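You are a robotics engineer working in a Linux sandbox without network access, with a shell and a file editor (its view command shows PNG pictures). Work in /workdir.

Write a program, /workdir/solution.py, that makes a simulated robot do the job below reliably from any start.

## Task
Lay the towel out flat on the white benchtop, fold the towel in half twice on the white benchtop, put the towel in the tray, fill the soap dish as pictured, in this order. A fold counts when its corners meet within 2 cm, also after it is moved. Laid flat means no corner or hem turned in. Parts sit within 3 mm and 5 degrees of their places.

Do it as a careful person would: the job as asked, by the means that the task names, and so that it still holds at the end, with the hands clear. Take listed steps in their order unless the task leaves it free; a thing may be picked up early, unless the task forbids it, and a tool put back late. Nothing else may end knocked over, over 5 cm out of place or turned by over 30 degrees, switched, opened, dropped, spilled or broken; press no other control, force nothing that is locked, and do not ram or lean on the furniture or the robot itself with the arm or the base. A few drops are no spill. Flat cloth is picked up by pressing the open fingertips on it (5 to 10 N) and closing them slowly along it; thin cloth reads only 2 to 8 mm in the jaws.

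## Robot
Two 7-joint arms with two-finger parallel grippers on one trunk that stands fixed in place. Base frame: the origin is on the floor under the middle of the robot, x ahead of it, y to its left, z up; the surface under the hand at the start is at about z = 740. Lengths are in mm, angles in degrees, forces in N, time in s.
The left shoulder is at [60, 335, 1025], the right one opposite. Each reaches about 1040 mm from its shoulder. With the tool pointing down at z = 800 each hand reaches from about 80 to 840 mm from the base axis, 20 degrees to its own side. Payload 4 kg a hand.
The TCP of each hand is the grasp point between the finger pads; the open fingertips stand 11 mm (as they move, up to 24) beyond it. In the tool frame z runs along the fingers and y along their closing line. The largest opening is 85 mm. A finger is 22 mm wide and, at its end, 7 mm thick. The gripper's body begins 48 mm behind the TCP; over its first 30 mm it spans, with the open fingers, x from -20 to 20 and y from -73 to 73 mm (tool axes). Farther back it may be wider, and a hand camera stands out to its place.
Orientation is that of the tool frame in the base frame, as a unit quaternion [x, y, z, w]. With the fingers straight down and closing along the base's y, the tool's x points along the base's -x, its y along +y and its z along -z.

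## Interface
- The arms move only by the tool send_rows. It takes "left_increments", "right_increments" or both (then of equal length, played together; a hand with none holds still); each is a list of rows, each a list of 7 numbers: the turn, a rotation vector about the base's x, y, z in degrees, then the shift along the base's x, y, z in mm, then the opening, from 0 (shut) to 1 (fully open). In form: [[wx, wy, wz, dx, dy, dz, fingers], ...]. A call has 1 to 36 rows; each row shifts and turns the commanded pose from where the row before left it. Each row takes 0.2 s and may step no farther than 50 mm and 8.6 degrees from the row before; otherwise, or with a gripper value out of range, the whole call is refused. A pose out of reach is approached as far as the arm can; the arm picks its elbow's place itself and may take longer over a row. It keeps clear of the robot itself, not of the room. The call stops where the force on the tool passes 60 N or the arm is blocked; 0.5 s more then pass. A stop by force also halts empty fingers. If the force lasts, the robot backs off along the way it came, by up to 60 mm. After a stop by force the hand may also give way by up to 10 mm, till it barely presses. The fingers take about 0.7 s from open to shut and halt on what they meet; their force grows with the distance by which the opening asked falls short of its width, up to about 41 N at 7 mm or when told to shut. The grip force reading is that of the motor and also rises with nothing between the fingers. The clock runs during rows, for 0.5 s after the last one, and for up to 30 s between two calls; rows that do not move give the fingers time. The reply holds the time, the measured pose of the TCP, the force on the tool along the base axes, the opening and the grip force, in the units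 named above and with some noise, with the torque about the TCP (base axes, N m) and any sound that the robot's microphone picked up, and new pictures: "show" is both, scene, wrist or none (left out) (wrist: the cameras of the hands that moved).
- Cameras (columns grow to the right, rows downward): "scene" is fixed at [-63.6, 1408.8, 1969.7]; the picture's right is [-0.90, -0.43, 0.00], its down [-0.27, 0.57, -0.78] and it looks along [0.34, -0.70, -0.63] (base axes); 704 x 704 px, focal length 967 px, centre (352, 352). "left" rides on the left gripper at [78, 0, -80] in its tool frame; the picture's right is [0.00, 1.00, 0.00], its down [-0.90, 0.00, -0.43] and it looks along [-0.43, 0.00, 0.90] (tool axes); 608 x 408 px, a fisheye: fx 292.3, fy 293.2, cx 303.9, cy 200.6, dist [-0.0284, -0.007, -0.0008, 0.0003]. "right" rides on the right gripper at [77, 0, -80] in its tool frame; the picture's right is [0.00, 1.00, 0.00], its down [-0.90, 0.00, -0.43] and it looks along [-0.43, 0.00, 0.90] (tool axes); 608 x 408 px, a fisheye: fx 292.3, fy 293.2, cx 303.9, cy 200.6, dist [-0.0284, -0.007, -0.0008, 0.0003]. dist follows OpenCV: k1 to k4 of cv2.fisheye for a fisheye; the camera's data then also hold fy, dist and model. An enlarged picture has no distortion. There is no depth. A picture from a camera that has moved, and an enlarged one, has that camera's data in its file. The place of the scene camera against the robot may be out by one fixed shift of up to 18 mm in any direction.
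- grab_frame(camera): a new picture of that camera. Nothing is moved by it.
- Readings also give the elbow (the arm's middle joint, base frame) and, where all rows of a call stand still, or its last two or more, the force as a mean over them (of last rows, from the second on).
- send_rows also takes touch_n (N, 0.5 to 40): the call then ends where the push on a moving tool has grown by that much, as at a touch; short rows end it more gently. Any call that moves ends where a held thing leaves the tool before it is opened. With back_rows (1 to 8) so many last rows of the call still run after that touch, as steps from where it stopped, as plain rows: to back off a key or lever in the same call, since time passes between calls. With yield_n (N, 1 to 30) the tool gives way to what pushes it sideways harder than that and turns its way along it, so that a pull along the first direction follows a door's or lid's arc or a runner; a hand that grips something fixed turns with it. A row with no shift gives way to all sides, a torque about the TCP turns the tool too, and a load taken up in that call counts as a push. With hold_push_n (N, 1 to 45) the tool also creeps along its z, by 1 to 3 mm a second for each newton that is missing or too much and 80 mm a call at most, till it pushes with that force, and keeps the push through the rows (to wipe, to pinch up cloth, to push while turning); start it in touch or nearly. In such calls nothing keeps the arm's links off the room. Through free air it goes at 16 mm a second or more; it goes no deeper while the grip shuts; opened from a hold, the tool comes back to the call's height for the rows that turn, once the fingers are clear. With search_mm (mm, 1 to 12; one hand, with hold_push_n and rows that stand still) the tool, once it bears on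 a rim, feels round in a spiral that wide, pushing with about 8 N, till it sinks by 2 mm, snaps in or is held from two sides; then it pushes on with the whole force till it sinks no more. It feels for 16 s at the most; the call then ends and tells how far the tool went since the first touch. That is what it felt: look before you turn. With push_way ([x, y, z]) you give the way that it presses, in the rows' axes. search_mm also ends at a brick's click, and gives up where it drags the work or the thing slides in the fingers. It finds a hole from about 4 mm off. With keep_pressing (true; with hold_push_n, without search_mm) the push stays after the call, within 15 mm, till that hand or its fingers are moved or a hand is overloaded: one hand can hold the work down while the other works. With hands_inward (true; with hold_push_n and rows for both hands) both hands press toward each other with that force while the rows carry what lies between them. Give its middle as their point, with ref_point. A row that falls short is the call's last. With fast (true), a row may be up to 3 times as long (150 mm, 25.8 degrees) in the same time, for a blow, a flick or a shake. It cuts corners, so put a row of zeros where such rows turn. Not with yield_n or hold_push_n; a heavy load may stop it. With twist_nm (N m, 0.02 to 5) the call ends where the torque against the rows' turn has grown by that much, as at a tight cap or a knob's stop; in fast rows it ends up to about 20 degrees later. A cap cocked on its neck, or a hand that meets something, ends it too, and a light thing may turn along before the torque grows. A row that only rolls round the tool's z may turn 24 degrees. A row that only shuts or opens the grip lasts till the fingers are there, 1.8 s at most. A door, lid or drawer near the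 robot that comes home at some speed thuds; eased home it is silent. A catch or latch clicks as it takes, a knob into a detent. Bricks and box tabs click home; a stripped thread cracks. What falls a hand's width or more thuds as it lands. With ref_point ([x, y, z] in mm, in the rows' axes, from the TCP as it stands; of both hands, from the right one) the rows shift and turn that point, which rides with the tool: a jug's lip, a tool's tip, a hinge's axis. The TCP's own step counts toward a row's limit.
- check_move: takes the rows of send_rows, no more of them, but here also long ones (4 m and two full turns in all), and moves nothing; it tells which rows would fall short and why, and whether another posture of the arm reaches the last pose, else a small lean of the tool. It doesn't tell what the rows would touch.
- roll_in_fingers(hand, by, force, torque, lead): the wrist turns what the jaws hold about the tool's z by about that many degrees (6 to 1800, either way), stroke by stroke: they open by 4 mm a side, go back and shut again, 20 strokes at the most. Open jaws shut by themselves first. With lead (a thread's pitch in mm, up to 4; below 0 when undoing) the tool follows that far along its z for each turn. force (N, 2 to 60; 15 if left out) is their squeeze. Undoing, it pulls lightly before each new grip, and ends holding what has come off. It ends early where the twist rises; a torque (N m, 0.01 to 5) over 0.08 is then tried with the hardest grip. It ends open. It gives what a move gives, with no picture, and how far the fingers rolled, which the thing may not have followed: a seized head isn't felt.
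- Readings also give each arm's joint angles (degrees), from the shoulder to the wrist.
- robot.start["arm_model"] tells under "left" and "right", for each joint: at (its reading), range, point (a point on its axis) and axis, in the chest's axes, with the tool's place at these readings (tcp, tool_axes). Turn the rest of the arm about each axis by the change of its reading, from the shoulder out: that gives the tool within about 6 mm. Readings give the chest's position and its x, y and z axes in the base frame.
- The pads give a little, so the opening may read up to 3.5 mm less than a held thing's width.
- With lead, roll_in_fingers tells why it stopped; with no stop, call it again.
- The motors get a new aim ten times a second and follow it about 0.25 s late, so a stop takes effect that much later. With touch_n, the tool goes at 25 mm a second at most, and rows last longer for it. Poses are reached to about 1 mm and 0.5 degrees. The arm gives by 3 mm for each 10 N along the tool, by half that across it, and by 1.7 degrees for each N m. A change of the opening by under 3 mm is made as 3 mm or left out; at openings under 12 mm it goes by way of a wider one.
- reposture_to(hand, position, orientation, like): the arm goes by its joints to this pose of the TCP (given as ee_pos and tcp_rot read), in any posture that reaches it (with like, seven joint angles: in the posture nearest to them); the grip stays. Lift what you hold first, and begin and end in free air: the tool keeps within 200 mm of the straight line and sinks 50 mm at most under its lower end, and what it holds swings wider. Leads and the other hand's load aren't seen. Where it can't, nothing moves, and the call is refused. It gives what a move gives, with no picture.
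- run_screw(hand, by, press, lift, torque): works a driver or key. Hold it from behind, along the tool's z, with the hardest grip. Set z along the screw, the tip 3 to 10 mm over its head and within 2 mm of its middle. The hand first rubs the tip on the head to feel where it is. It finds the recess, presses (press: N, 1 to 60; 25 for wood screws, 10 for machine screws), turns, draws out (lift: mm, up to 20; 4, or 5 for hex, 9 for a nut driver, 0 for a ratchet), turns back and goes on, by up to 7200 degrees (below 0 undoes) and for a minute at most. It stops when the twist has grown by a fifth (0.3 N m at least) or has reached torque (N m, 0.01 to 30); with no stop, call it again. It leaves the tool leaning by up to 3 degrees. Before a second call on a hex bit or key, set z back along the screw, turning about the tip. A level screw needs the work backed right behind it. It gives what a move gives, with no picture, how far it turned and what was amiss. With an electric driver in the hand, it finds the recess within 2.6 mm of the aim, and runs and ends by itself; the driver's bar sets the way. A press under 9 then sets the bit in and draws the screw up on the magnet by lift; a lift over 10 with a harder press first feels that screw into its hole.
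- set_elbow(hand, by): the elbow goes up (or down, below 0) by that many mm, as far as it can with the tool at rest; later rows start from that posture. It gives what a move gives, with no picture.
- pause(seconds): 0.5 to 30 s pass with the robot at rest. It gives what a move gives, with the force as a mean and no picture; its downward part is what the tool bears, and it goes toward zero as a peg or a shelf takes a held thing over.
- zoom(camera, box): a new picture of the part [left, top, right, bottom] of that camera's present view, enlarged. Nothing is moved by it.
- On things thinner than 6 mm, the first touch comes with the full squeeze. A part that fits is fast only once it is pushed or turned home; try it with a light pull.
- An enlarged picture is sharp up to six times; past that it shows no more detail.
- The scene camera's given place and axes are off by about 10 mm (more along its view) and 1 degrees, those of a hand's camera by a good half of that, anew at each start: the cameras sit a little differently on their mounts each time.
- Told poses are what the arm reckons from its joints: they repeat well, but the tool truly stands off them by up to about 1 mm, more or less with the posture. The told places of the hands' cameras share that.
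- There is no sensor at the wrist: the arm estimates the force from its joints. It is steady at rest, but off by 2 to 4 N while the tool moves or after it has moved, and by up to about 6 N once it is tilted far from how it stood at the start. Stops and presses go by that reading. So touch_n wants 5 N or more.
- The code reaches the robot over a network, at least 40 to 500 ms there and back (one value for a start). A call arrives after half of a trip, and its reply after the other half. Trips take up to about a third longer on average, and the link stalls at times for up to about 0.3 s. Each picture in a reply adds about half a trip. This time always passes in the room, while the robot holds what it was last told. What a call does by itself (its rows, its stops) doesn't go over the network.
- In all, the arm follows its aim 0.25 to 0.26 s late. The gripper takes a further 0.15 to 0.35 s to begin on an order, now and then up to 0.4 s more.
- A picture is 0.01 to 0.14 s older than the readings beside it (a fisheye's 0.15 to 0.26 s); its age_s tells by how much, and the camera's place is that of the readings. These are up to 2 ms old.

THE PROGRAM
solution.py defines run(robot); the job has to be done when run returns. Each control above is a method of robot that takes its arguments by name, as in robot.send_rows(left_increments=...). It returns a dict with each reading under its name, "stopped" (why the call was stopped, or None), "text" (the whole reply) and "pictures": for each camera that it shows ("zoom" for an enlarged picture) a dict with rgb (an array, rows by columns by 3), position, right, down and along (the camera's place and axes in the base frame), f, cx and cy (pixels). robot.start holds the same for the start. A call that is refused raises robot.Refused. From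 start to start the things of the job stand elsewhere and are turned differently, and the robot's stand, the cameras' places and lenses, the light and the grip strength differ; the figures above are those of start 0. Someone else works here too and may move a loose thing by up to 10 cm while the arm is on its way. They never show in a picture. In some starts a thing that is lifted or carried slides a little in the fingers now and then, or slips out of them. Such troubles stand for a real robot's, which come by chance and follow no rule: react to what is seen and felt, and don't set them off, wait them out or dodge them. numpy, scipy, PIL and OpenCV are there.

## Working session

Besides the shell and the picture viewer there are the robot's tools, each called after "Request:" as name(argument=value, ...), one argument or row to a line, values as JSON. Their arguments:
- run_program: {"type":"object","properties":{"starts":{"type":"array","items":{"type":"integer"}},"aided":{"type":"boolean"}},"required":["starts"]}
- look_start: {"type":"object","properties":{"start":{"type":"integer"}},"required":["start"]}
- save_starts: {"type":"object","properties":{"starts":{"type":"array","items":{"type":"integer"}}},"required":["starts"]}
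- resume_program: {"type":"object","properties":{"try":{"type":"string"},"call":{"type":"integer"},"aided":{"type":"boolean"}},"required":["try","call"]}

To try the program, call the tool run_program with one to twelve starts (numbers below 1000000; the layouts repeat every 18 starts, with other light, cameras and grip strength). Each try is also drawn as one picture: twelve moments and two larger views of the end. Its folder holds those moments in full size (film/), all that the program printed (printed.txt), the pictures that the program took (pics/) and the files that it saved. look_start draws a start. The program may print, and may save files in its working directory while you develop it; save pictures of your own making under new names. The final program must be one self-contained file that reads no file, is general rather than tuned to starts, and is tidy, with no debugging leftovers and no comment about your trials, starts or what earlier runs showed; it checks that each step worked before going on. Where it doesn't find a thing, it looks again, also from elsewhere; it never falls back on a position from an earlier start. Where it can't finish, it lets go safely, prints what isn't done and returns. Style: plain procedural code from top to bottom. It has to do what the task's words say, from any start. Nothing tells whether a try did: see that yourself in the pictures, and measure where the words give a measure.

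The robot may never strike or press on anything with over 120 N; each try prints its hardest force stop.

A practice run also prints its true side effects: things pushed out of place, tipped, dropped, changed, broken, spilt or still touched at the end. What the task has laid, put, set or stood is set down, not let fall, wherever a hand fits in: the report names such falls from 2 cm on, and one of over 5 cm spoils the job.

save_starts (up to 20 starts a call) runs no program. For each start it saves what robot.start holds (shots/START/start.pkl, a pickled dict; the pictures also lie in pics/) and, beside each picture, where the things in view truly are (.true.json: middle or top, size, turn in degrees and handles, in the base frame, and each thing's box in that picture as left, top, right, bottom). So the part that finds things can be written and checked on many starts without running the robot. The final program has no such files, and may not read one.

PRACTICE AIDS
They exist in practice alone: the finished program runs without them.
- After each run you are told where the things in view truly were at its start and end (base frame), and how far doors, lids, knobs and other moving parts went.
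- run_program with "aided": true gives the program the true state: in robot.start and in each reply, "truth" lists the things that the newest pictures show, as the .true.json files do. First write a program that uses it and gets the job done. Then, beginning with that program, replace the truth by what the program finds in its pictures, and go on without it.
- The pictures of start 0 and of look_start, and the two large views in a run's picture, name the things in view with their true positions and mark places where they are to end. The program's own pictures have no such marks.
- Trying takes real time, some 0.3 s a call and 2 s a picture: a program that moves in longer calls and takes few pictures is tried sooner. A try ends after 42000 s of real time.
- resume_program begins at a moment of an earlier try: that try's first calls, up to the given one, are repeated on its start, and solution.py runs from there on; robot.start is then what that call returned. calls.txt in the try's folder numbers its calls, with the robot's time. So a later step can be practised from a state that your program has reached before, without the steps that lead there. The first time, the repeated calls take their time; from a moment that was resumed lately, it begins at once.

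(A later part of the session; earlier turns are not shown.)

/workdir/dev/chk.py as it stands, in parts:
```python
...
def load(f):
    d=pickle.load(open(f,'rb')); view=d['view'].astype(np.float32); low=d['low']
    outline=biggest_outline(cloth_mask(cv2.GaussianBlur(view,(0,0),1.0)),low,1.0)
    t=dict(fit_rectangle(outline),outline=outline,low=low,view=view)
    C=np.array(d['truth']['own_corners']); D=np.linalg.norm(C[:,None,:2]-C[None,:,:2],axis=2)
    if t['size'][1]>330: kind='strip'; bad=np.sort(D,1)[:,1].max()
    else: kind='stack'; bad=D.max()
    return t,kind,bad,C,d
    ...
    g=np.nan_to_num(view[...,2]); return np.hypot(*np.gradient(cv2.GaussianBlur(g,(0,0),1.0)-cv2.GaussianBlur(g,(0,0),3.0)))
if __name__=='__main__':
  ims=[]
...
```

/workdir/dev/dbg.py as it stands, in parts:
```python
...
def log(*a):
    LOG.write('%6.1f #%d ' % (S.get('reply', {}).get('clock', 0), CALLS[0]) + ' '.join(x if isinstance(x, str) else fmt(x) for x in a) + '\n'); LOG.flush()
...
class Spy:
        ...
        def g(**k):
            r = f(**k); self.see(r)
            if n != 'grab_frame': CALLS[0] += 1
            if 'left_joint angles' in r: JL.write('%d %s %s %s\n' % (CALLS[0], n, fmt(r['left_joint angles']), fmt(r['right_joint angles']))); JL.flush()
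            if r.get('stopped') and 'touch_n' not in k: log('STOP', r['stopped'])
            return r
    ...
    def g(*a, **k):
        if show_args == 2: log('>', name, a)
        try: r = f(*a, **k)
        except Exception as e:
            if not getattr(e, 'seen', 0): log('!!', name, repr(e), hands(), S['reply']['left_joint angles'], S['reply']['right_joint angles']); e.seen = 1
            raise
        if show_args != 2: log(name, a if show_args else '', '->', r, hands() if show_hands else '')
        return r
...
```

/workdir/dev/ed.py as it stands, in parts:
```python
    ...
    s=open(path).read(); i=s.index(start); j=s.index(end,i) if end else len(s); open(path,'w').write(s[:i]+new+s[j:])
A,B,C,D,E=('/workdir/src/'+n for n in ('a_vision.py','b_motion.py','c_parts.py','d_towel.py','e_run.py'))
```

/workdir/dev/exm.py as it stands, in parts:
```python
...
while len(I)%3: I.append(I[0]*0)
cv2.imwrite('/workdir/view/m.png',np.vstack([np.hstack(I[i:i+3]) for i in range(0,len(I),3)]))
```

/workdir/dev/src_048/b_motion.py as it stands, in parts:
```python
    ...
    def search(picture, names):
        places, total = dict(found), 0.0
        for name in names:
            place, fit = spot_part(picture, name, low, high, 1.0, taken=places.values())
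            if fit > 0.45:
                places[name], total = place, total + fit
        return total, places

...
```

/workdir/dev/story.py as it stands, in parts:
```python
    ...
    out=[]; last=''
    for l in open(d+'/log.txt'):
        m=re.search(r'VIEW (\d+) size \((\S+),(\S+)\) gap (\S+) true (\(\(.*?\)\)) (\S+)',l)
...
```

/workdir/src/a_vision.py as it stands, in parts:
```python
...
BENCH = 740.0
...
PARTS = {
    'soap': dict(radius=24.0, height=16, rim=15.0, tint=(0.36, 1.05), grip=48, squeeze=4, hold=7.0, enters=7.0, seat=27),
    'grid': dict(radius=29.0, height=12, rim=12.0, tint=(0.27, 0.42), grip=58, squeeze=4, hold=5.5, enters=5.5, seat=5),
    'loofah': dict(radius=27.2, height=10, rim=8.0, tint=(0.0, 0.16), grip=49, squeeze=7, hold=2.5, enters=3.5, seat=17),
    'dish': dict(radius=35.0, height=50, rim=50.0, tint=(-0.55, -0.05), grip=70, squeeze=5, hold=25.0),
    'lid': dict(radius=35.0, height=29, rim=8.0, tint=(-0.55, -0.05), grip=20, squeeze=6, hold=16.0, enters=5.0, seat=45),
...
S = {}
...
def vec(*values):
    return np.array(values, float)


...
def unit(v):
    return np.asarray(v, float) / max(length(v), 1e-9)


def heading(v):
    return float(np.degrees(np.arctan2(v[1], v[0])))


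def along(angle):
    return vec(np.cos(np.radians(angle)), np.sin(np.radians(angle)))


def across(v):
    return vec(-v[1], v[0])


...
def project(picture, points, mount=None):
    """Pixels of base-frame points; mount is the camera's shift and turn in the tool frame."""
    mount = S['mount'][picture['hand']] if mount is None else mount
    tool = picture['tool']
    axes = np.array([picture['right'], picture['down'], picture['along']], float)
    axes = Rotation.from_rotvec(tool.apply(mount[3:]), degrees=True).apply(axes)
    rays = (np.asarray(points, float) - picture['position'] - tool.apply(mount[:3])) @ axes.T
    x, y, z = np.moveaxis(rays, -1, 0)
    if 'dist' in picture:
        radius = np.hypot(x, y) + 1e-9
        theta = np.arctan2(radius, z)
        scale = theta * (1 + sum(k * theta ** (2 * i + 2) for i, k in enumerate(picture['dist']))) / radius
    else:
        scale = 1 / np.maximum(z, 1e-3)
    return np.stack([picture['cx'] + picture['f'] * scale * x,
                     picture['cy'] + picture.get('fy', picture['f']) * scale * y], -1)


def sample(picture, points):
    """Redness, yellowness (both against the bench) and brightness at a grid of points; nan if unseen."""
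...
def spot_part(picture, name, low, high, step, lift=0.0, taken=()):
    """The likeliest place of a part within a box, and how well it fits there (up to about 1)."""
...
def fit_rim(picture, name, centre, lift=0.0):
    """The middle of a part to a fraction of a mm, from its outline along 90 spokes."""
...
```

```bash
cd /workdir && cat > dev/inhand.py <<'EOF'
import sys,glob,json,re,numpy as np,cv2,pickle
from scipy.spatial.transform import Rotation
exec(''.join(open('/workdir/src/'+n).read() for n in ('a_vision.py',)))
def cases(runs,name='loofah'):
  out=[]
  for run in runs:
   for d in sorted(glob.glob('/workdir/runs/%s*'%run)):
    L=open(d+'/log.txt').read().split('\n'); calls=[l.split() for l in open(d+'/calls.txt') if l[0].isdigit()]
    rd=next(l for l in L if ' ready ' in l); g=re.findall(r'right:(\([^)]*\))',rd); white,mount=np.array(eval(g[0])),np.array(eval(g[1]))
    for i,l in enumerate(L):
        m=re.search(r'^\s*(\S+) #\d+ measure \(pic,%s,(\(.*?\)),(\S+),12\) -> (\S+)'%name,l)
        if not m: continue
        t=float(m.group(1)); zs=[c for c in calls if c[3]=='zoom' and float(c[1])<=t+0.35]; n=int(zs[-1][0])
        f=d+'/pics/%03d_zoom'%n
        p=json.load(open(f+'.json')); p['rgb']=cv2.imread(f+'.png')[...,::-1].copy(); p['position']=np.array(p['position']); p['hand']='right'
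        ax=np.array([p['right'],p['down'],p['along']]).T; own=np.array([[0,1,0],[-.9,0,-.43],[-.43,0,.9]]).T
        p['tool']=Rotation.from_matrix(ax@np.linalg.inv(own))
        out.append(dict(pic=p,guess=np.array(eval(m.group(2)),float),lift=float(m.group(3)),got=eval(m.group(4)),white=white,mount=mount,tag=d[-11:].replace('start','')+':%d'%n))
  return out
def use(c): S['white']={'right':c['white']}; S['mount']={'right':c['mount']}
if __name__=='__main__':
    cs=cases(sys.argv[1:]); ims=[]
    for c in cs:
        use(c); im=c['pic']['rgb'][...,::-1].copy()
        for ctr,col in ((c['guess'],(0,255,0)),(c['got'],(0,0,255))):
            if ctr is None: continue
            for a in range(0,360,10):
                q=project(c['pic'],vec(*(np.array(ctr)+27.2*along(a)),BENCH+c['lift']+8)); cv2.circle(im,tuple(int(x) for x in q),2,col,-1)
        im=cv2.resize(im,(300,300)); cv2.putText(im,c['tag'],(3,15),0,.5,(0,0,255),1); ims.append(im)
    while len(ims)%6: ims.append(np.zeros_like(ims[0]))
    cv2.imwrite('/workdir/view/m.png',np.vstack([np.hstack(ims[i:i+6]) for i in range(0,len(ims),6)])); print(len(cs))
EOF
python dev/inhand.py 049
```

```text
Traceback (most recent call last):
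  File "/workdir/dev/inhand.py", line 22, in <module>
    cs=cases(sys.argv[1:]); ims=[]
  File "/workdir/dev/inhand.py", line 15, in cases
    p=json.load(open(f+'.json')); p['rgb']=cv2.imread(f+'.png')[...,::-1].copy(); p['position']=np.array(p['position']); p['hand']='right'
                ~~~~^^^^^^^^^^^
FileNotFoundError: [Errno 2] No such file or directory: '/workdir/runs/049_start21/pics/258_zoom.json'
```

View /workdir/view/m.png

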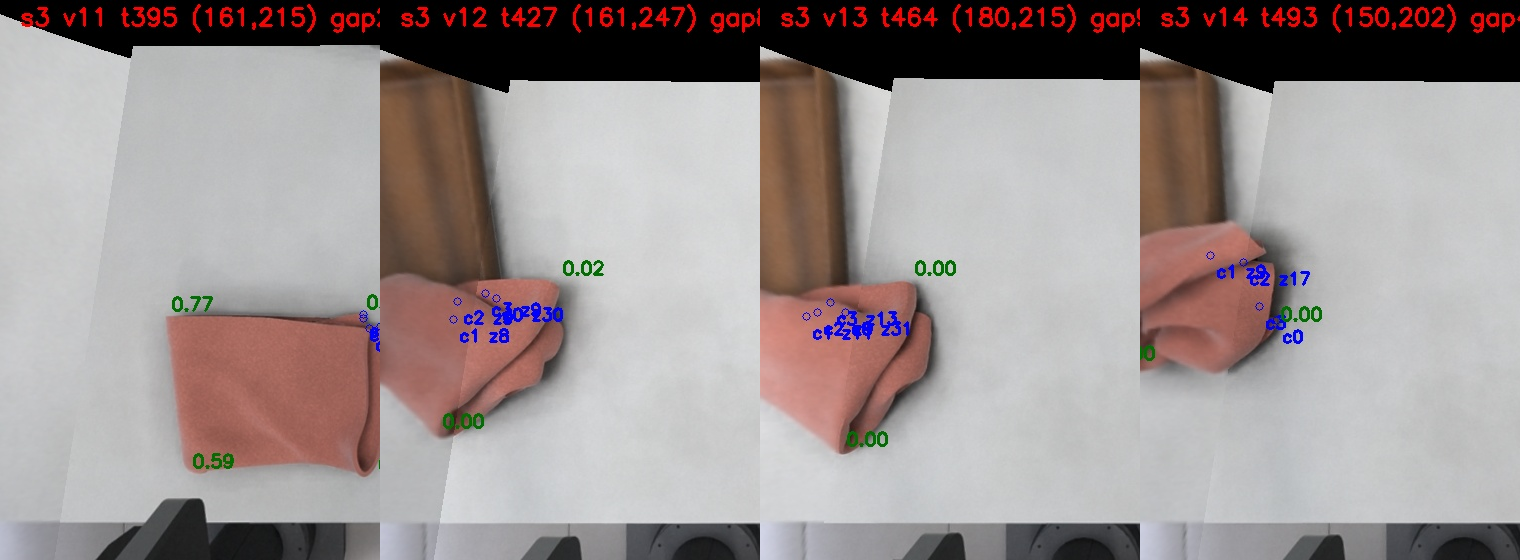

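```bash
cd /workdir && python - <<'EOF'
s=open('dev/inhand.py').read()
s=s.replace("n=int(zs[-1][0])\n        f=d+'/pics/%03d_zoom'%n","f=sorted(glob.glob(d+'/pics/*_zoom.json'))[len(zs)-1][:-5]; n=int(f[-8:-5])")
open('dev/inhand.py','w').write(s)
EOF
for d in runs/049_start21 runs/049_start31; do grep -c zoom $d/calls.txt; ls $d/pics/*zoom.json | wc -l; done; python dev/inhand.py 049
```

```text
52
52
75
75
25
```

View /workdir/view/m.png

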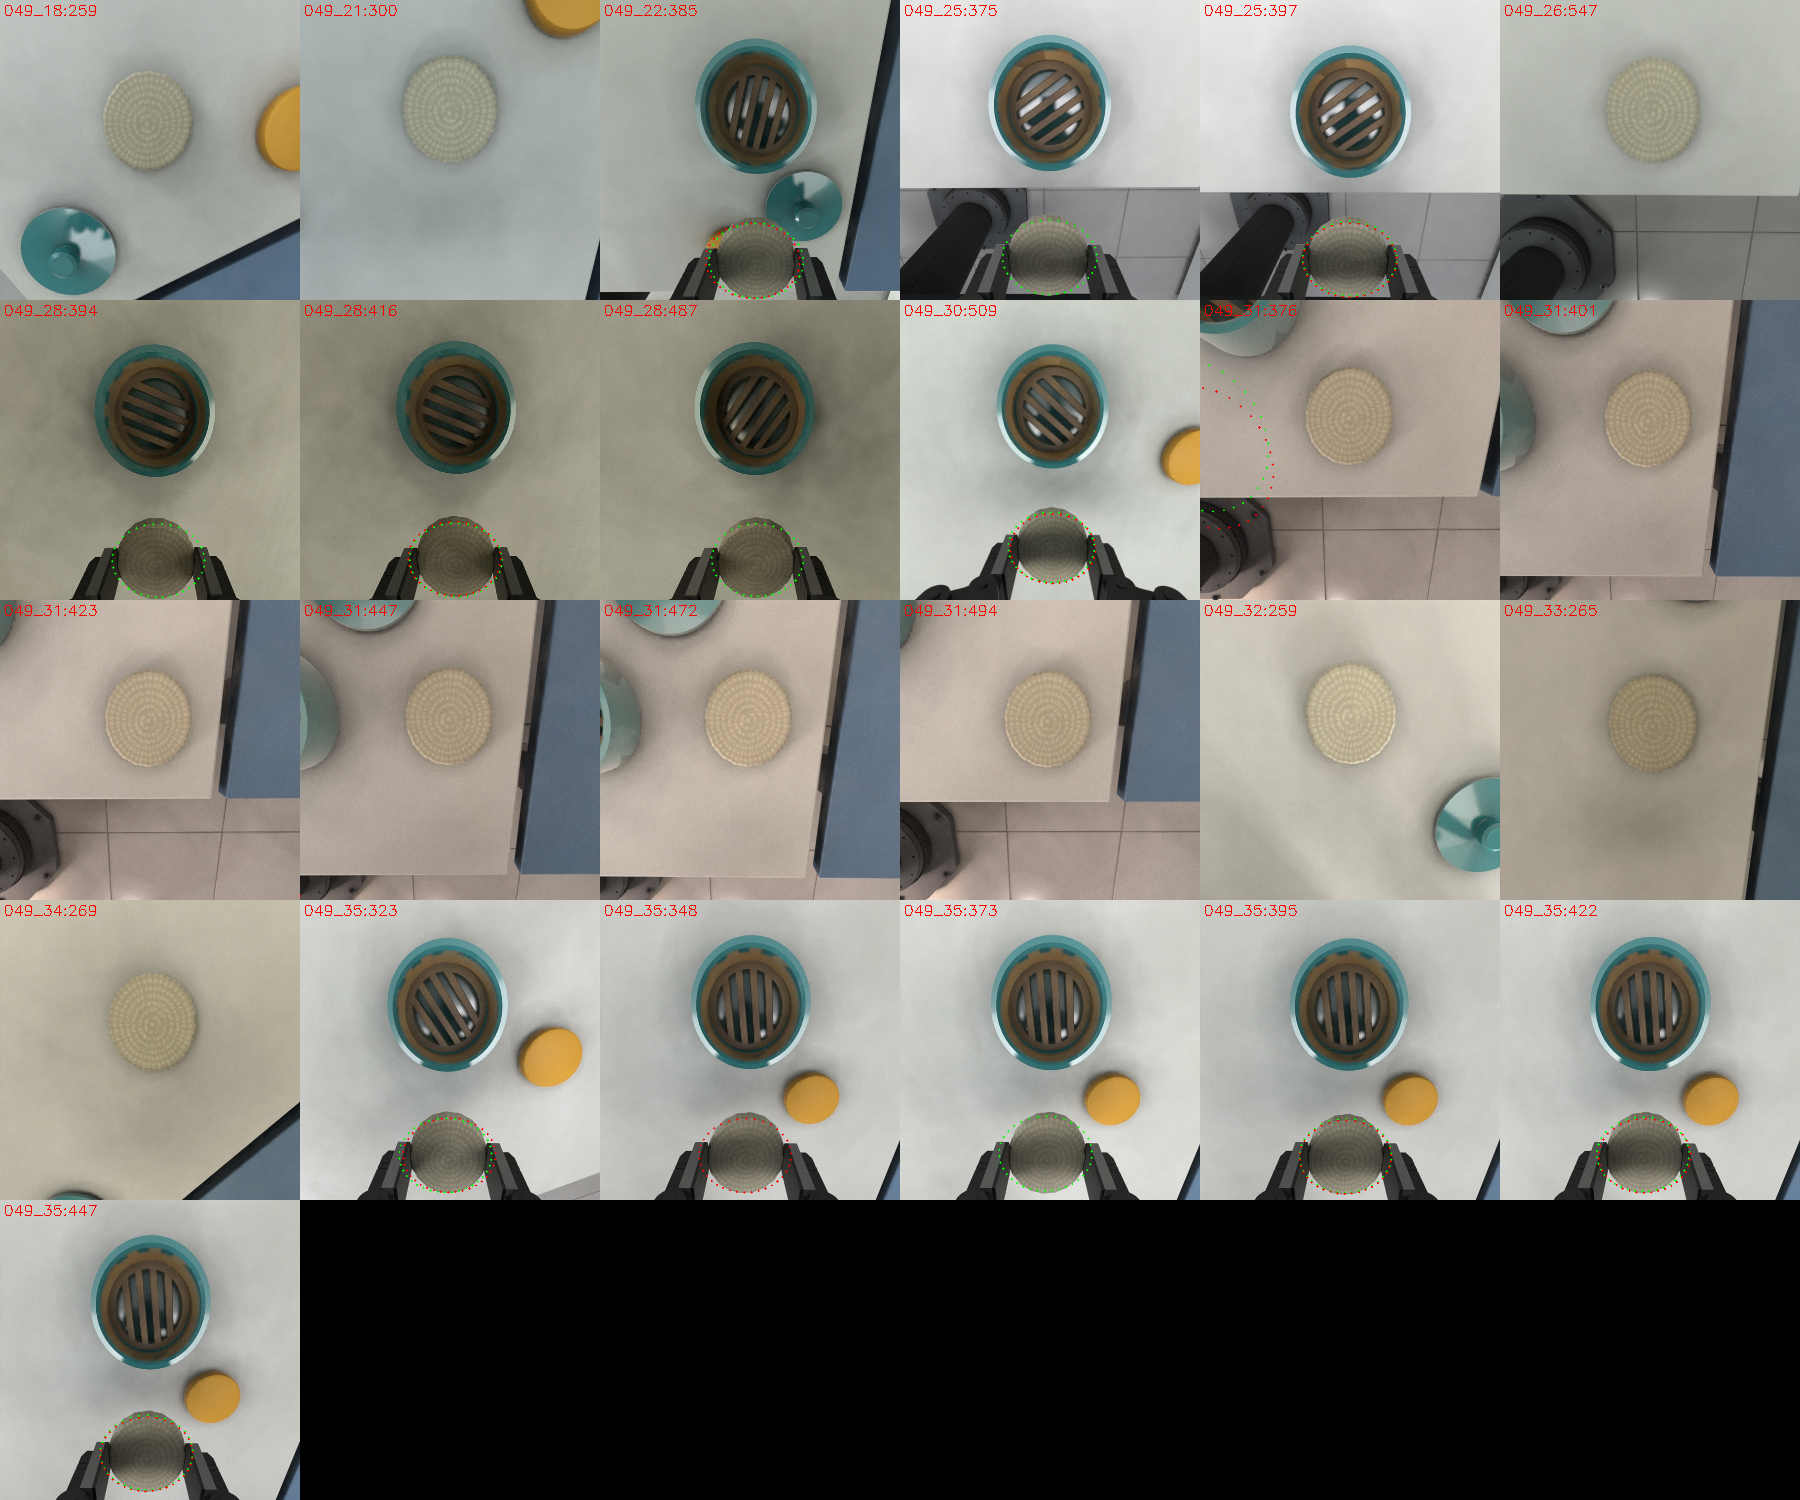

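```bash
cd /workdir && python - <<'EOF'
s=open('dev/inhand.py').read()
s=s.replace("f=sorted(glob.glob(d+'/pics/*_zoom.json'))[len(zs)-1][:-5]; n=int(f[-8:-5])",
"fs=sorted(glob.glob(d+'/pics/*_zoom.json'))[max(0,len(zs)-4):len(zs)+4]; g0=np.array(eval(m.group(2))); dist=[abs(np.linalg.norm(np.array(json.load(open(x))['position'][:2])-g0)-78)+abs(json.load(open(x))['position'][2]-740-float(m.group(3))-105)/3 for x in fs]; f=[x for x,e in zip(fs,dist) if e<min(dist)+.3][-1][:-5]; n=int(f[-8:-5])")
open('dev/inhand.py','w').write(s)
EOF
python dev/inhand.py 049 047; grep -h "soap" runs/049_start32/log.txt | tail -12 | cut -c1-250
```

```text
 465.0 #202 pick_part (soap,(519,-297)) -> 180 L(555,320,322) w83.1 F(0,0,0) R(374,-542,8.5) w48.0 F(0,1,4)
 468.9 #205 measure (pic,soap,(441,-296),79.1,12) -> (441,-296) 
 474.9 #208 !! insert_part Mishap('the soap did not go into the dish') L(555,320,322) w83.1 F(0,0,0) R(519,-297,48.6) w48.0 F(0,-1,4) (12.1,15.6,14.7,85.0,-4.8,66.9,3.1) (29.5,42.3,39.9,103,-35.8,48.0,28.0)
 482.9 #210 LETGO soap L(555,320,322) w83.1 F(0,0,0) R(515,-571,9.7) w48.0 F(0,0,0) (515,-571,1.20)
 489.1 #214 sits_in_dish (soap) -> False 
 492.1 #216 > insert_part (soap)
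 496.5 #218 measure (pic,soap,(514,-568)) -> (515,-571) 
 503.0 #221 pick_part (soap,(518,-297)) -> 180 L(555,320,322) w83.1 F(0,1,0) R(514,-572,7.7) w48.0 F(1,0,0)
 507.1 #224 measure (pic,soap,(441,-297),79.6,12) -> (442,-298) 
 514.1 #228 LETGO soap L(555,320,322) w83.1 F(0,1,0) R(517,-297,50.8) w48.0 F(-1,0,0) (519,-296,43.1)
 518.7 #232 sits_in_dish (soap) -> True 
 548.6 #249 END {soap dish:(520,-297,765) drain grid:(520,-296,751) loofah pad:(520,-297,762) round soap:(519,-300,775) dish lid:(521,-296,799)}Traceback (most recent call last):
  File "/workdir/dev/inhand.py", line 21, in <module>
    cs=cases(sys.argv[1:]); ims=[]
  File "/workdir/dev/inhand.py", line 9, in cases
    rd=next(l for l in L if ' ready ' in l); g=re.findall(r'right:(\([^)]*\))',rd); white,mount=np.array(eval(g[0])),np.array(eval(g[1]))
StopIteration
```

View /workdir/view/m.png

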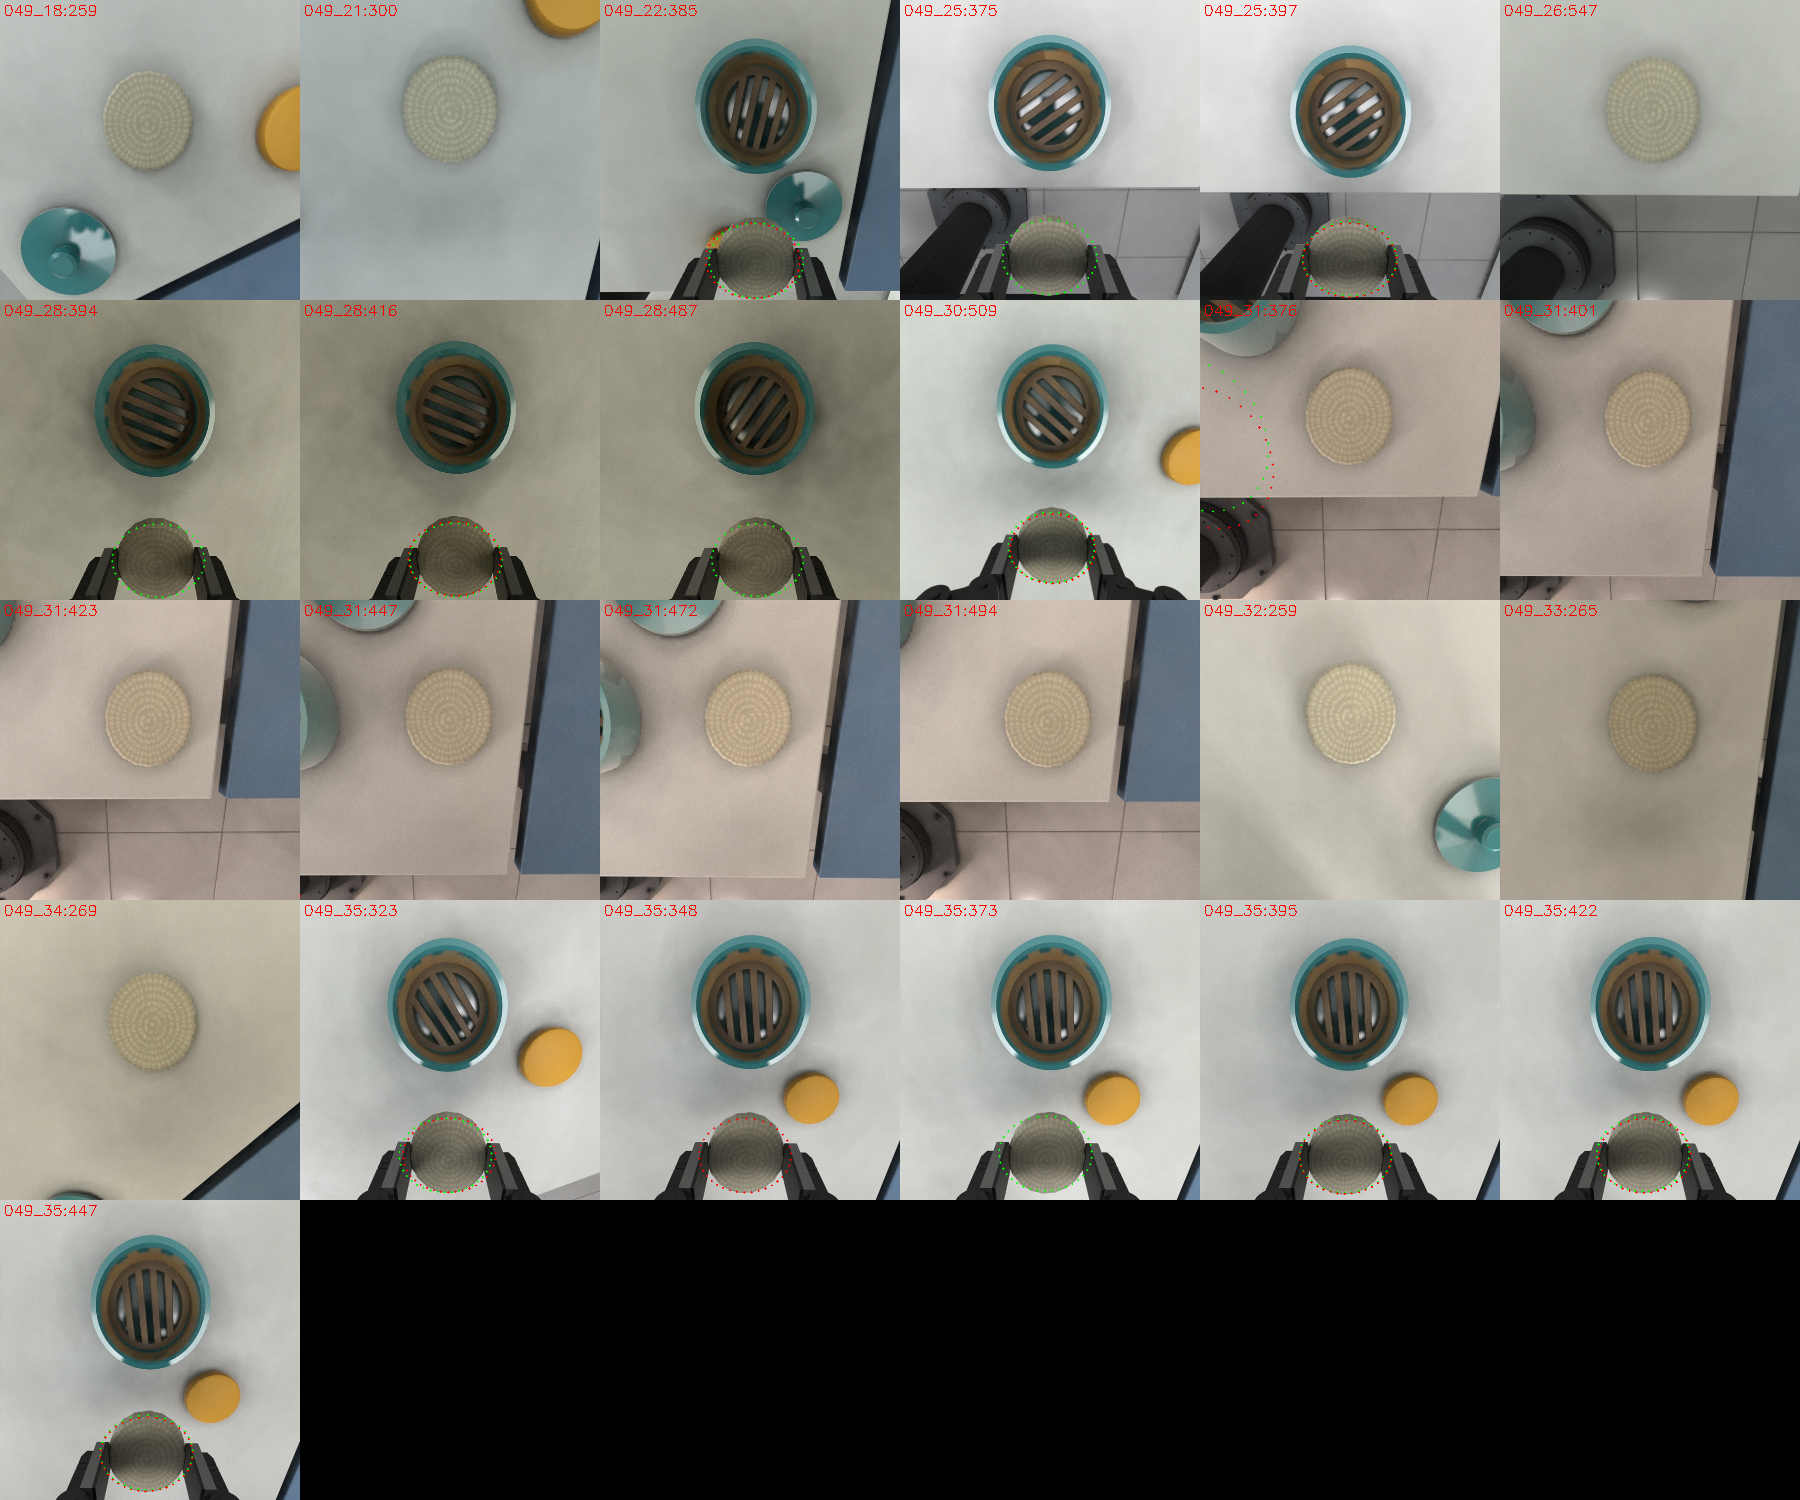

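```bash
cd /workdir && cat > /tmp/ih.py <<'EOF'
import sys; sys.argv=['x']; __name__='m'
exec(open('/workdir/dev/inhand.py').read())
cs=cases(['049'])
def slide(picture, foot, turn):
    x,y=turn.apply([1,0,0])[:2],turn.apply([0,1,0])[:2]
    angles=np.r_[-48:49:4,132:229:4]
    shifts=np.arange(-14,14.1,0.25)
    rim=np.array([28.8*along(a)[0]*x+25.5*along(a)[1]*y for a in angles])
    pts=np.zeros((len(angles),len(shifts),3)); pts[...,:2]=foot[:2]+rim[:,None]+shifts[:,None]*x
    near=rim@(picture['position'][:2]-foot[:2])>0
    pts[...,2]=(BENCH+foot[2]+np.where(near,1,8))[:,None]
    view=cv2.GaussianBlur(sample(picture,pts),(0,0),2.0,sigmaY=0.7)
    e=np.nan_to_num(np.linalg.norm(np.gradient(view,axis=1)*(1.5,1.5,1),axis=-1))
    return shifts,e,near
ims=[]
for c in cs:
    use(c); sh,e,near=slide(c['pic'],vec(*c['guess'],c['lift']),c['pic']['tool'])
    s=np.clip(e/0.02,0,1)
    print(c['tag'],c['got'] and np.array(c['got'])-c['guess'],'near',sh[s[near].mean(0).argmax()],round(s[near].mean(0).max(),2),'far',sh[s[~near].mean(0).argmax()],round(s[~near].mean(0).max(),2),'both',sh[s.mean(0).argmax()],round(s.mean(0).max(),2))
    x,y=c['pic']['tool'].apply([1,0,0])[:2],c['pic']['tool'].apply([0,1,0])[:2]
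    g=np.arange(-45,45,.4); P=np.zeros((len(g),len(g),3)); P[...,:2]=c['guess']-g[:,None,None]*x+g[None,:,None]*y; P[...,2]=BENCH+c['lift']+5
    px=project(c['pic'],P).astype(np.float32); im=cv2.remap(c['pic']['rgb'],px[...,0],px[...,1],1)[...,::-1].copy()
    cv2.putText(im,c['tag'],(3,12),0,.4,(0,0,255),1)
    ims.append(np.vstack([im,cv2.resize(np.repeat((np.clip(e/.04,0,1)*255).astype(np.uint8)[...,None],3,2),(len(g),90))]))
while len(ims)%7: ims.append(np.zeros_like(ims[0]))
cv2.imwrite('/workdir/view/m.png',np.vstack([np.hstack(ims[i:i+7]) for i in range(0,len(ims),7)]))
EOF
python /tmp/ih.py
```

```text
049_18:267 [ 3. -4.] near -3.0 0.75 far 1.5 0.91 both -2.75 0.62
049_21:308 [ 0. -1.] near -1.75 0.79 far 1.0 0.79 both 1.0 0.48
049_22:387 [0. 2.] near -2.0 0.96 far 2.0 0.84 both 1.75 0.59
049_25:377 None near -2.25 0.85 far 1.75 0.83 both -2.25 0.65
049_25:399 [-1.  0.] near -2.75 0.8 far 1.0 0.79 both -2.75 0.65
049_26:556 [-1.  1.] near -3.0 0.86 far 1.0 0.78 both -3.0 0.5
049_28:396 None near -2.0 0.78 far 0.75 0.76 both -0.5 0.55
049_28:418 [1. 0.] near -1.5 0.91 far 2.25 0.91 both -1.5 0.51
049_28:489 None near -2.0 0.88 far 0.75 0.76 both -0.75 0.51
049_30:511 [-1. -1.] near -2.5 0.9 far 1.5 0.83 both 1.5 0.5
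049_31:384 [-8. -1.] near -2.0 0.82 far 2.75 0.81 both -11.0 0.66
049_31:409 None near -2.75 0.84 far 2.25 0.81 both -8.75 0.58
049_31:409 [-9. -4.] near -2.0 0.85 far 2.75 0.83 both -11.25 0.59
049_31:456 [-9. -4.] near -1.5 0.83 far 3.5 0.85 both -10.5 0.66
049_31:481 None near -1.0 0.83 far 3.75 0.79 both -6.5 0.63
049_31:502 [-8.  6.] near -2.25 0.83 far 2.5 0.79 both -11.25 0.62
049_32:246 [ 0. -1.] near -13.0 0.03 far -14.0 0.0 both -13.0 0.02
049_33:253 [-4.  -5.7] near -10.5 0.94 far -2.5 0.99 both -9.75 0.89
049_34:256 [ 0. -2.] near -2.25 0.11 far -10.5 0.51 both -10.5 0.29
049_35:325 [-1. -2.] near -1.5 0.82 far 2.0 0.72 both -1.5 0.45
049_35:350 [0. 0.] near -1.75 0.87 far 2.25 0.83 both 2.25 0.5
049_35:375 None near -3.0 0.83 far 0.75 0.88 both 0.75 0.54
049_35:397 [-1.  0.] near -3.25 0.87 far 1.0 0.83 both 1.0 0.49
049_35:424 [-1. -1.] near -2.75 0.87 far 1.25 0.83 both 1.25 0.51
049_35:449 [-1.  0.] near -2.75 0.89 far 1.25 0.86 both 1.0 0.53
```

View /workdir/view/m.png

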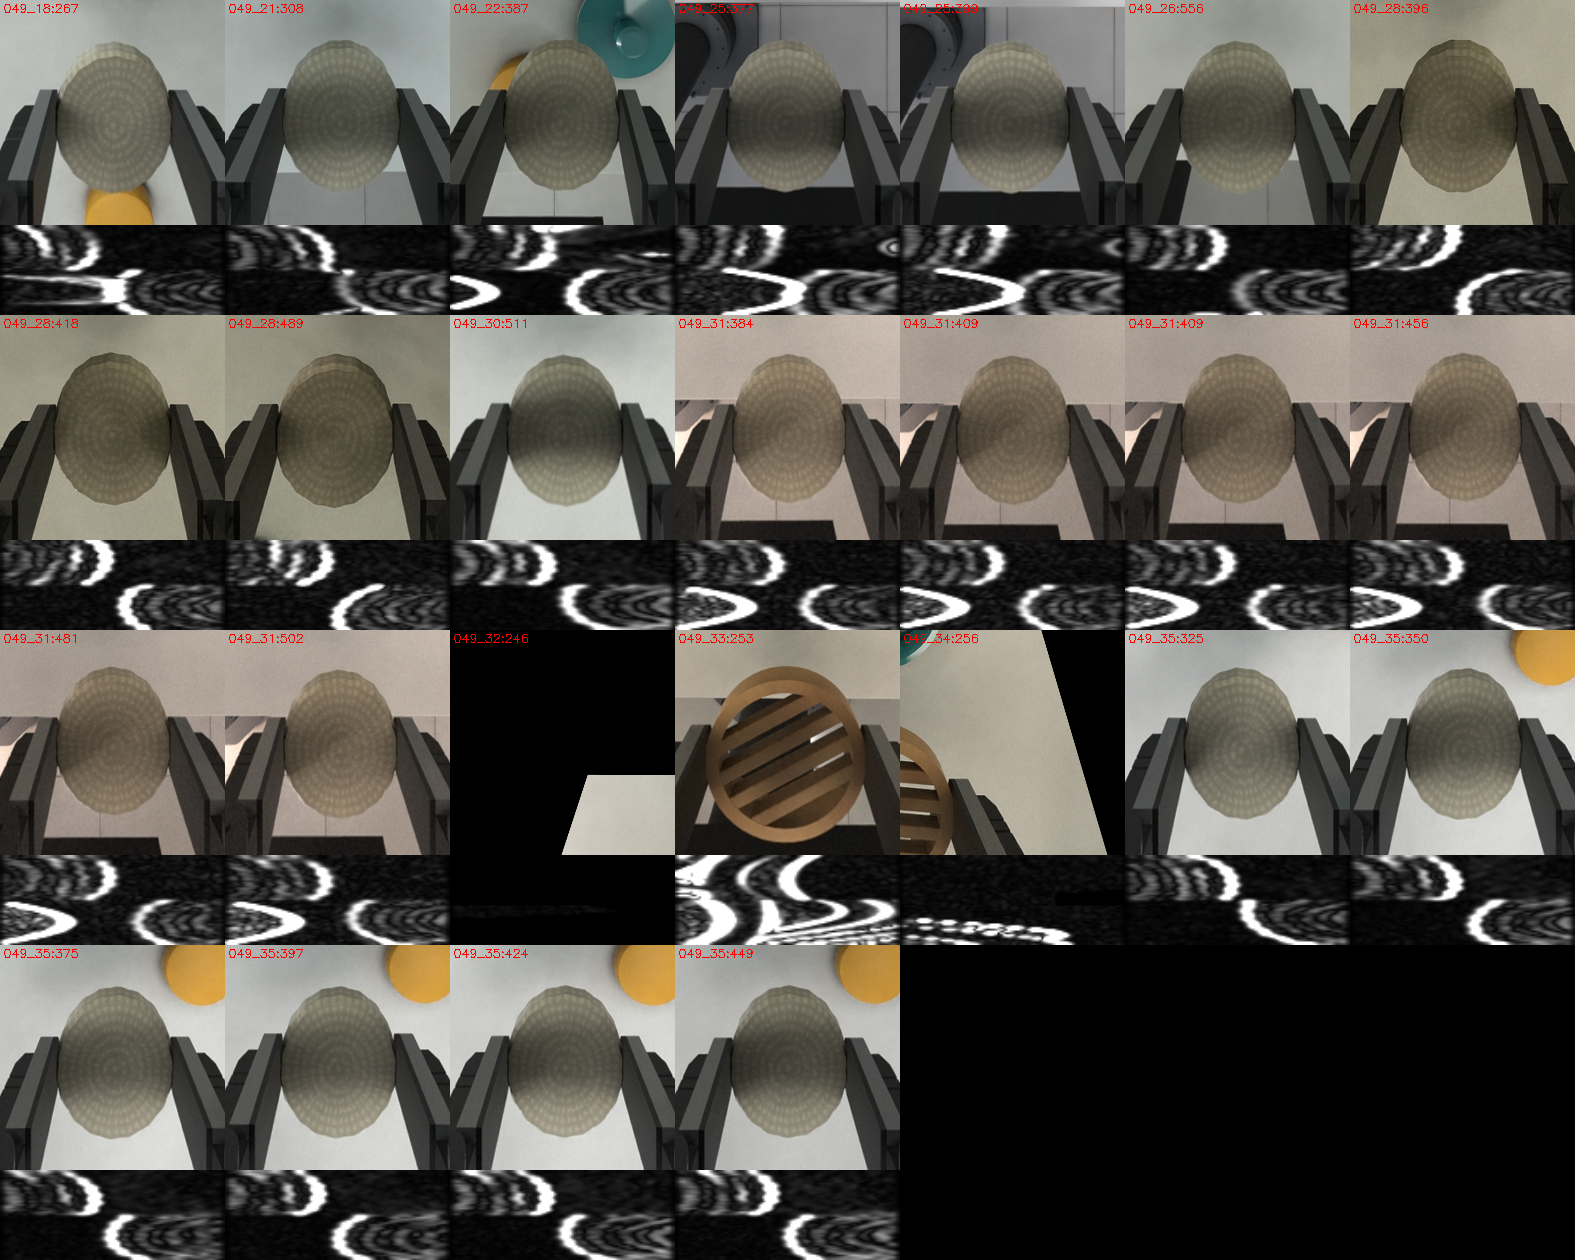

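```bash
cd /workdir && python - <<'EOF'
s=open('dev/inhand.py').read()
a=s.index("t=float(m.group(1)); zs="); b=s.index("        p=json.load(open(f+'.json')); p['rgb']")
s=s[:a]+"""g0=np.array(eval(m.group(2))); k=sum(1 for x in L[:i] if re.search(r'measure \\(pic,\\w+,\\(.*?\\),\\S+,12\\)',x))
        Z=sorted(glob.glob(d+'/pics/*_zoom.json')); P=[json.load(open(x))['position'] for x in Z]
        H=[Z[j] for j in range(1,len(Z)) if np.linalg.norm(np.subtract(P[j],P[j-1]))<.5 and P[j][2]<975]
        if k>=len(H): continue
        f=H[k][:-5]; n=int(f[-8:-5])
"""+s[b:]
open('dev/inhand.py','w').write(s)
EOF
cat > /tmp/ih.py <<'EOF'
import sys; sys.argv=['x']; __name__='m'
exec(open('/workdir/dev/inhand.py').read())
def slide_in_fingers(picture, name, foot):
    part, way = PARTS[name], unit(picture['tool'].apply([1, 0, 0])[:2])
    slides = np.arange(-13, 13.1, 0.25)
    fits = []
    for side, height in ((1, 1), (-1, part['rim'])):
        arc = np.array([side * (part['radius']-.5*(name=='loofah')) * along(heading(way) + angle) for angle in range(-44, 45, 4)])
        points = np.full((len(arc), len(slides), 3), BENCH + foot[2] + height)
        points[..., :2] = foot[:2] + arc[:, None] + slides[:, None] * way
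        view = cv2.GaussianBlur(sample(picture, points), (0, 0), 3.0, sigmaY=0.7)
        edges = np.nan_to_num(np.linalg.norm(np.gradient(view, axis=1) * (1.5, 1.5, 1), axis=-1))
        fits.append(np.tanh(edges / 0.02).mean(0))
    fit = np.sqrt(fits[0] * fits[1])
    return way * slides[fit.argmax()], fit.max(), [slides[f.argmax()] for f in fits], way
for name in ('loofah','soap','grid','lid'):
  print(name)
  for c in cases(['049'] + ['046']*(name!='loofah'),name):
    use(c); r=slide_in_fingers(c['pic'],name,vec(*c['guess'],c['lift'])); w=r[3]
    o=measure_old=None
    pl,fit=spot_part(c['pic'],name,c['guess']-12,c['guess']+12,.7,c['lift']); pl,sh=fit_rim(c['pic'],name,pl,c['lift'])
    print(' ',c['tag'],'old %.1f %.1f f%.2f s%.2f'%((pl-c['guess'])@w,(pl-c['guess'])@across(w),fit,sh),'new %.2f fit %.2f'%(r[0]@w,r[1]),r[2][0],r[2][1])
EOF
python /tmp/ih.py
```

```text
loofah
  049_18:267 old -2.7 -4.8 f0.25 s0.63 new -0.75 fit 0.66 -1.0 -0.5
  049_21:308 old -0.2 -1.5 f0.24 s0.56 new 0.00 fit 0.63 0.0 -0.75
  049_22:387 old -0.3 2.3 f0.28 s0.64 new 0.00 fit 0.77 0.0 0.0
  049_25:377 old -0.8 1.0 f0.30 s0.49 new -0.25 fit 0.73 -0.25 -2.5
  049_25:399 old -1.4 1.9 f0.30 s0.48 new -0.75 fit 0.68 -0.5 -3.5
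  049_26:556 old -1.1 1.4 f0.26 s0.54 new -1.00 fit 0.64 -1.0 10.25
  049_28:396 old -0.6 1.8 f0.27 s0.50 new -0.75 fit 0.68 -0.25 -1.0
  049_28:418 old 0.4 0.5 f0.27 s0.53 new 0.25 fit 0.80 0.25 0.25
  049_28:489 old -0.4 1.1 f0.27 s0.50 new -0.25 fit 0.71 0.0 -1.0
  049_30:511 old -0.4 -1.2 f0.26 s0.52 new -0.50 fit 0.75 -0.75 -0.5
  049_31:384 old -6.6 -0.0 f0.21 s0.59 new 0.50 fit 0.59 0.0 -8.75
  049_31:409 old -9.2 2.3 f0.21 s0.51 new -0.25 fit 0.61 -0.75 -10.5
  049_31:431 old -0.9 -5.6 f0.22 s0.57 new -1.00 fit 0.66 -1.0 -10.75
  049_31:456 old 0.7 -4.9 f0.21 s0.62 new 1.00 fit 0.60 0.5 -10.25
  049_31:481 old -8.7 1.4 f0.21 s0.51 new 1.50 fit 0.59 1.0 -9.5
  049_31:502 old -0.0 -2.9 f0.20 s0.60 new 0.25 fit 0.63 -0.25 -9.25
  049_32:267 old 1.2 0.2 f0.23 s0.57 new 1.25 fit 0.68 0.75 1.75
  049_33:274 old -4.2 -5.6 f0.23 s0.57 new -1.25 fit 0.78 -1.25 -1.5
  049_34:277 old -1.6 -1.3 f0.25 s0.53 new -1.75 fit 0.69 -1.5 -1.75
  049_35:325 old 0.4 -1.3 f0.25 s0.54 new 0.25 fit 0.72 0.5 0.25
  049_35:350 old 0.2 -0.3 f0.25 s0.54 new 0.25 fit 0.74 0.25 0.25
  049_35:375 old -1.3 -0.8 f0.24 s0.53 new -1.25 fit 0.74 -1.25 -1.5
  049_35:397 old -1.2 -0.2 f0.26 s0.52 new -1.25 fit 0.74 -1.25 -1.0
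  049_35:424 old -1.0 -5.1 f0.24 s0.58 new -1.00 fit 0.73 -1.0 -0.75
  049_35:449 old -0.6 -2.5 f0.24 s0.61 new -1.00 fit 0.75 -0.75 -1.0
soap
  049_18:306 old -0.3 -0.0 f0.49 s0.94 new -0.50 fit 0.99 -1.5 0.75
  049_21:329 old 0.2 -1.5 f0.46 s0.99 new -0.25 fit 0.78 -1.25 1.5
  049_22:408 old 0.4 0.4 f0.47 s0.97 new 0.25 fit 0.96 -0.75 1.75
  049_25:420 old -0.2 1.2 f0.47 s0.80 new -1.25 fit 0.95 -1.75 1.25
  049_26:576 old 0.3 -0.2 f0.47 s0.94 new 0.25 fit 0.99 -0.75 1.5
  049_30:531 old 0.2 -0.8 f0.48 s0.96 new 0.00 fit 0.92 -1.25 1.5
  049_32:289 old -0.1 0.1 f0.47 s0.98 new -0.25 fit 0.98 -1.5 1.0
  049_32:314 old 0.7 -0.5 f0.47 s1.00 new 0.25 fit 0.89 -1.0 2.0
  049_33:295 old -1.1 0.5 f0.48 s0.94 new -1.00 fit 1.00 -2.0 -0.5
  049_34:298 old -1.2 0.5 f0.47 s0.89 new -1.25 fit 1.00 -1.75 -0.25
  046_18:635 old -0.8 0.1 f0.49 s0.97 new -0.75 fit 0.99 -2.0 0.25
  046_18:659 old 0.0 0.2 f0.48 s0.98 new 0.00 fit 0.98 -1.25 1.25
  046_19:429 old -0.3 -0.1 f0.48 s1.00 new -0.50 fit 0.97 -1.5 1.0
  046_20:337 old 2.6 -0.0 f0.48 s0.73 new 1.50 fit 0.47 -0.5 4.0
  046_21:523 old 1.7 -0.9 f0.47 s1.00 new 1.50 fit 0.87 0.25 3.25
  046_22:690 old -1.2 0.6 f0.50 s0.97 new -1.00 fit 1.00 -1.75 -0.25
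  046_23:301 old -0.8 1.2 f0.51 s0.99 new -0.75 fit 0.93 -1.75 0.0
  046_24:357 old -0.2 0.4 f0.47 s0.93 new 0.00 fit 0.98 -1.25 0.5
  046_26:758 old 0.2 -0.5 f0.47 s1.00 new 0.00 fit 0.94 -1.5 1.5
  046_27:333 old 2.0 0.8 f0.45 s0.88 new 0.75 fit 0.92 0.25 3.25
  046_29:309 old 0.2 -1.0 f0.49 s0.98 new 0.00 fit 0.86 -1.5 1.75
  046_29:334 old 0.2 0.4 f0.49 s0.99 new 0.00 fit 0.91 -1.75 1.5
  046_35:790 old 1.1 -0.9 f0.46 s0.98 new 0.75 fit 0.80 -0.75 2.75
grid
  049_18:246 old -1.0 0.1 f0.46 s0.98 new -1.00 fit 1.00 -0.75 -1.25
  049_21:287 old -1.0 -1.8 f0.50 s0.97 new -1.00 fit 0.88 -0.75 -1.25
  049_22:367 old -0.1 -0.0 f0.50 s0.97 new -0.25 fit 1.00 0.0 -0.25
  049_25:356 old -0.3 1.8 f0.53 s0.97 new -0.25 fit 0.95 1.0 -0.75
  049_26:535 old -0.6 -1.1 f0.49 s0.97 new -0.75 fit 0.96 -0.25 -1.25
  049_28:375 old -0.8 0.9 f0.49 s0.99 new -0.75 fit 0.97 0.0 -1.5
  049_30:491 old -0.2 -0.2 f0.53 s0.98 new -0.25 fit 1.00 0.0 -0.5
  049_31:363 old 1.1 0.2 f0.54 s0.98 new 1.00 fit 1.00 0.75 1.5
  049_32:246 old 0.3 0.7 f0.53 s0.98 new 0.25 fit 1.00 0.25 0.5
  049_33:253 old -1.3 0.8 f0.41 s0.99 new -1.25 fit 0.96 -0.5 -2.5
  049_34:256 old -0.5 -0.7 f0.44 s0.98 new -0.25 fit 0.99 0.25 -1.25
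  049_35:304 old -0.9 -0.4 f0.53 s1.00 new -1.00 fit 1.00 -0.5 -1.25
  046_18:593 old -0.1 0.8 f0.48 s0.98 new 0.00 fit 1.00 -0.25 0.0
  046_19:339 old -0.0 -0.4 f0.52 s1.00 new 0.00 fit 1.00 0.5 -0.25
  046_20:296 old -1.2 -1.1 f0.52 s0.99 new -1.25 fit 0.99 -1.25 -1.25
  046_21:482 old -0.1 -0.2 f0.51 s0.98 new 0.00 fit 0.99 0.5 -0.5
  046_22:649 old 2.4 -0.5 f0.40 s0.96 new 2.25 fit 0.88 1.0 3.75
  046_23:259 old -0.7 -0.1 f0.49 s0.97 new -0.75 fit 1.00 0.0 -1.25
  046_24:315 old -0.9 0.7 f0.49 s1.00 new -1.00 fit 0.99 -0.5 -1.5
  046_26:717 old 0.2 0.5 f0.54 s1.00 new 0.25 fit 1.00 0.5 0.0
  046_27:290 old 0.3 0.6 f0.55 s1.00 new 0.25 fit 1.00 0.0 -0.75
  046_29:266 old 0.5 -0.6 f0.50 s0.99 new 0.50 fit 0.99 0.75 0.5
  046_33:705 old -1.0 -0.6 f0.44 s0.99 new -0.75 fit 0.98 -0.25 -2.0
  046_35:750 old -1.2 -1.0 f0.53 s1.00 new -1.25 fit 1.00 -1.0 -1.5
lid
  049_18:327 old -0.2 0.2 f0.43 s0.73 new 0.00 fit 0.80 -0.75 0.5
  049_21:350 old -1.2 -1.2 f0.38 s0.71 new -1.25 fit 0.79 -1.5 -1.0
  049_22:429 old -1.5 -0.6 f0.37 s0.81 new -1.25 fit 0.76 -2.75 9.0
  049_25:440 old -0.7 0.2 f0.50 s0.88 new -0.75 fit 0.89 -0.75 -0.75
  049_26:596 old -1.7 0.4 f0.44 s0.67 new -1.75 fit 0.82 -1.75 -1.75
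  049_30:552 old -2.0 0.9 f0.46 s0.67 new -1.75 fit 0.86 -1.75 -1.75
  049_32:335 old -1.4 0.5 f0.44 s0.82 new -1.25 fit 0.77 -1.75 -0.75
  049_33:316 old -2.0 -0.8 f0.38 s0.83 new -3.00 fit 0.80 -2.0 -3.75
  049_34:319 old -1.4 -0.3 f0.39 s0.81 new -1.75 fit 0.84 -1.5 -2.0
  046_18:680 old -1.1 0.1 f0.44 s0.71 new -0.75 fit 0.79 -2.25 -0.75
  046_19:450 old -1.8 -0.4 f0.35 s0.74 new -1.75 fit 0.78 -2.25 -1.75
  046_20:358 old -0.5 0.7 f0.45 s0.64 new -1.00 fit 0.85 -1.75 -0.25
  046_21:543 old -1.8 -1.3 f0.37 s0.71 new -2.25 fit 0.78 -2.25 -2.0
  046_22:710 old -1.8 -1.1 f0.38 s0.68 new -2.00 fit 0.72 -2.0 6.25
  046_23:322 old -1.6 0.5 f0.45 s0.73 new -1.75 fit 0.90 -2.0 -1.75
  046_24:378 old -1.5 -0.1 f0.41 s0.73 new -1.25 fit 0.87 -1.0 -1.5
  046_26:779 old -1.7 -0.9 f0.45 s0.74 new -2.00 fit 0.79 -2.0 -0.5
  046_27:354 old -1.3 0.3 f0.36 s0.83 new -0.75 fit 0.79 -1.25 -4.0
  046_29:355 old -1.0 0.3 f0.43 s0.77 new -0.75 fit 0.77 -2.0 -0.75
  046_35:810 old -0.8 -0.3 f0.46 s0.61 new -1.25 fit 0.77 -1.75 -1.0
```

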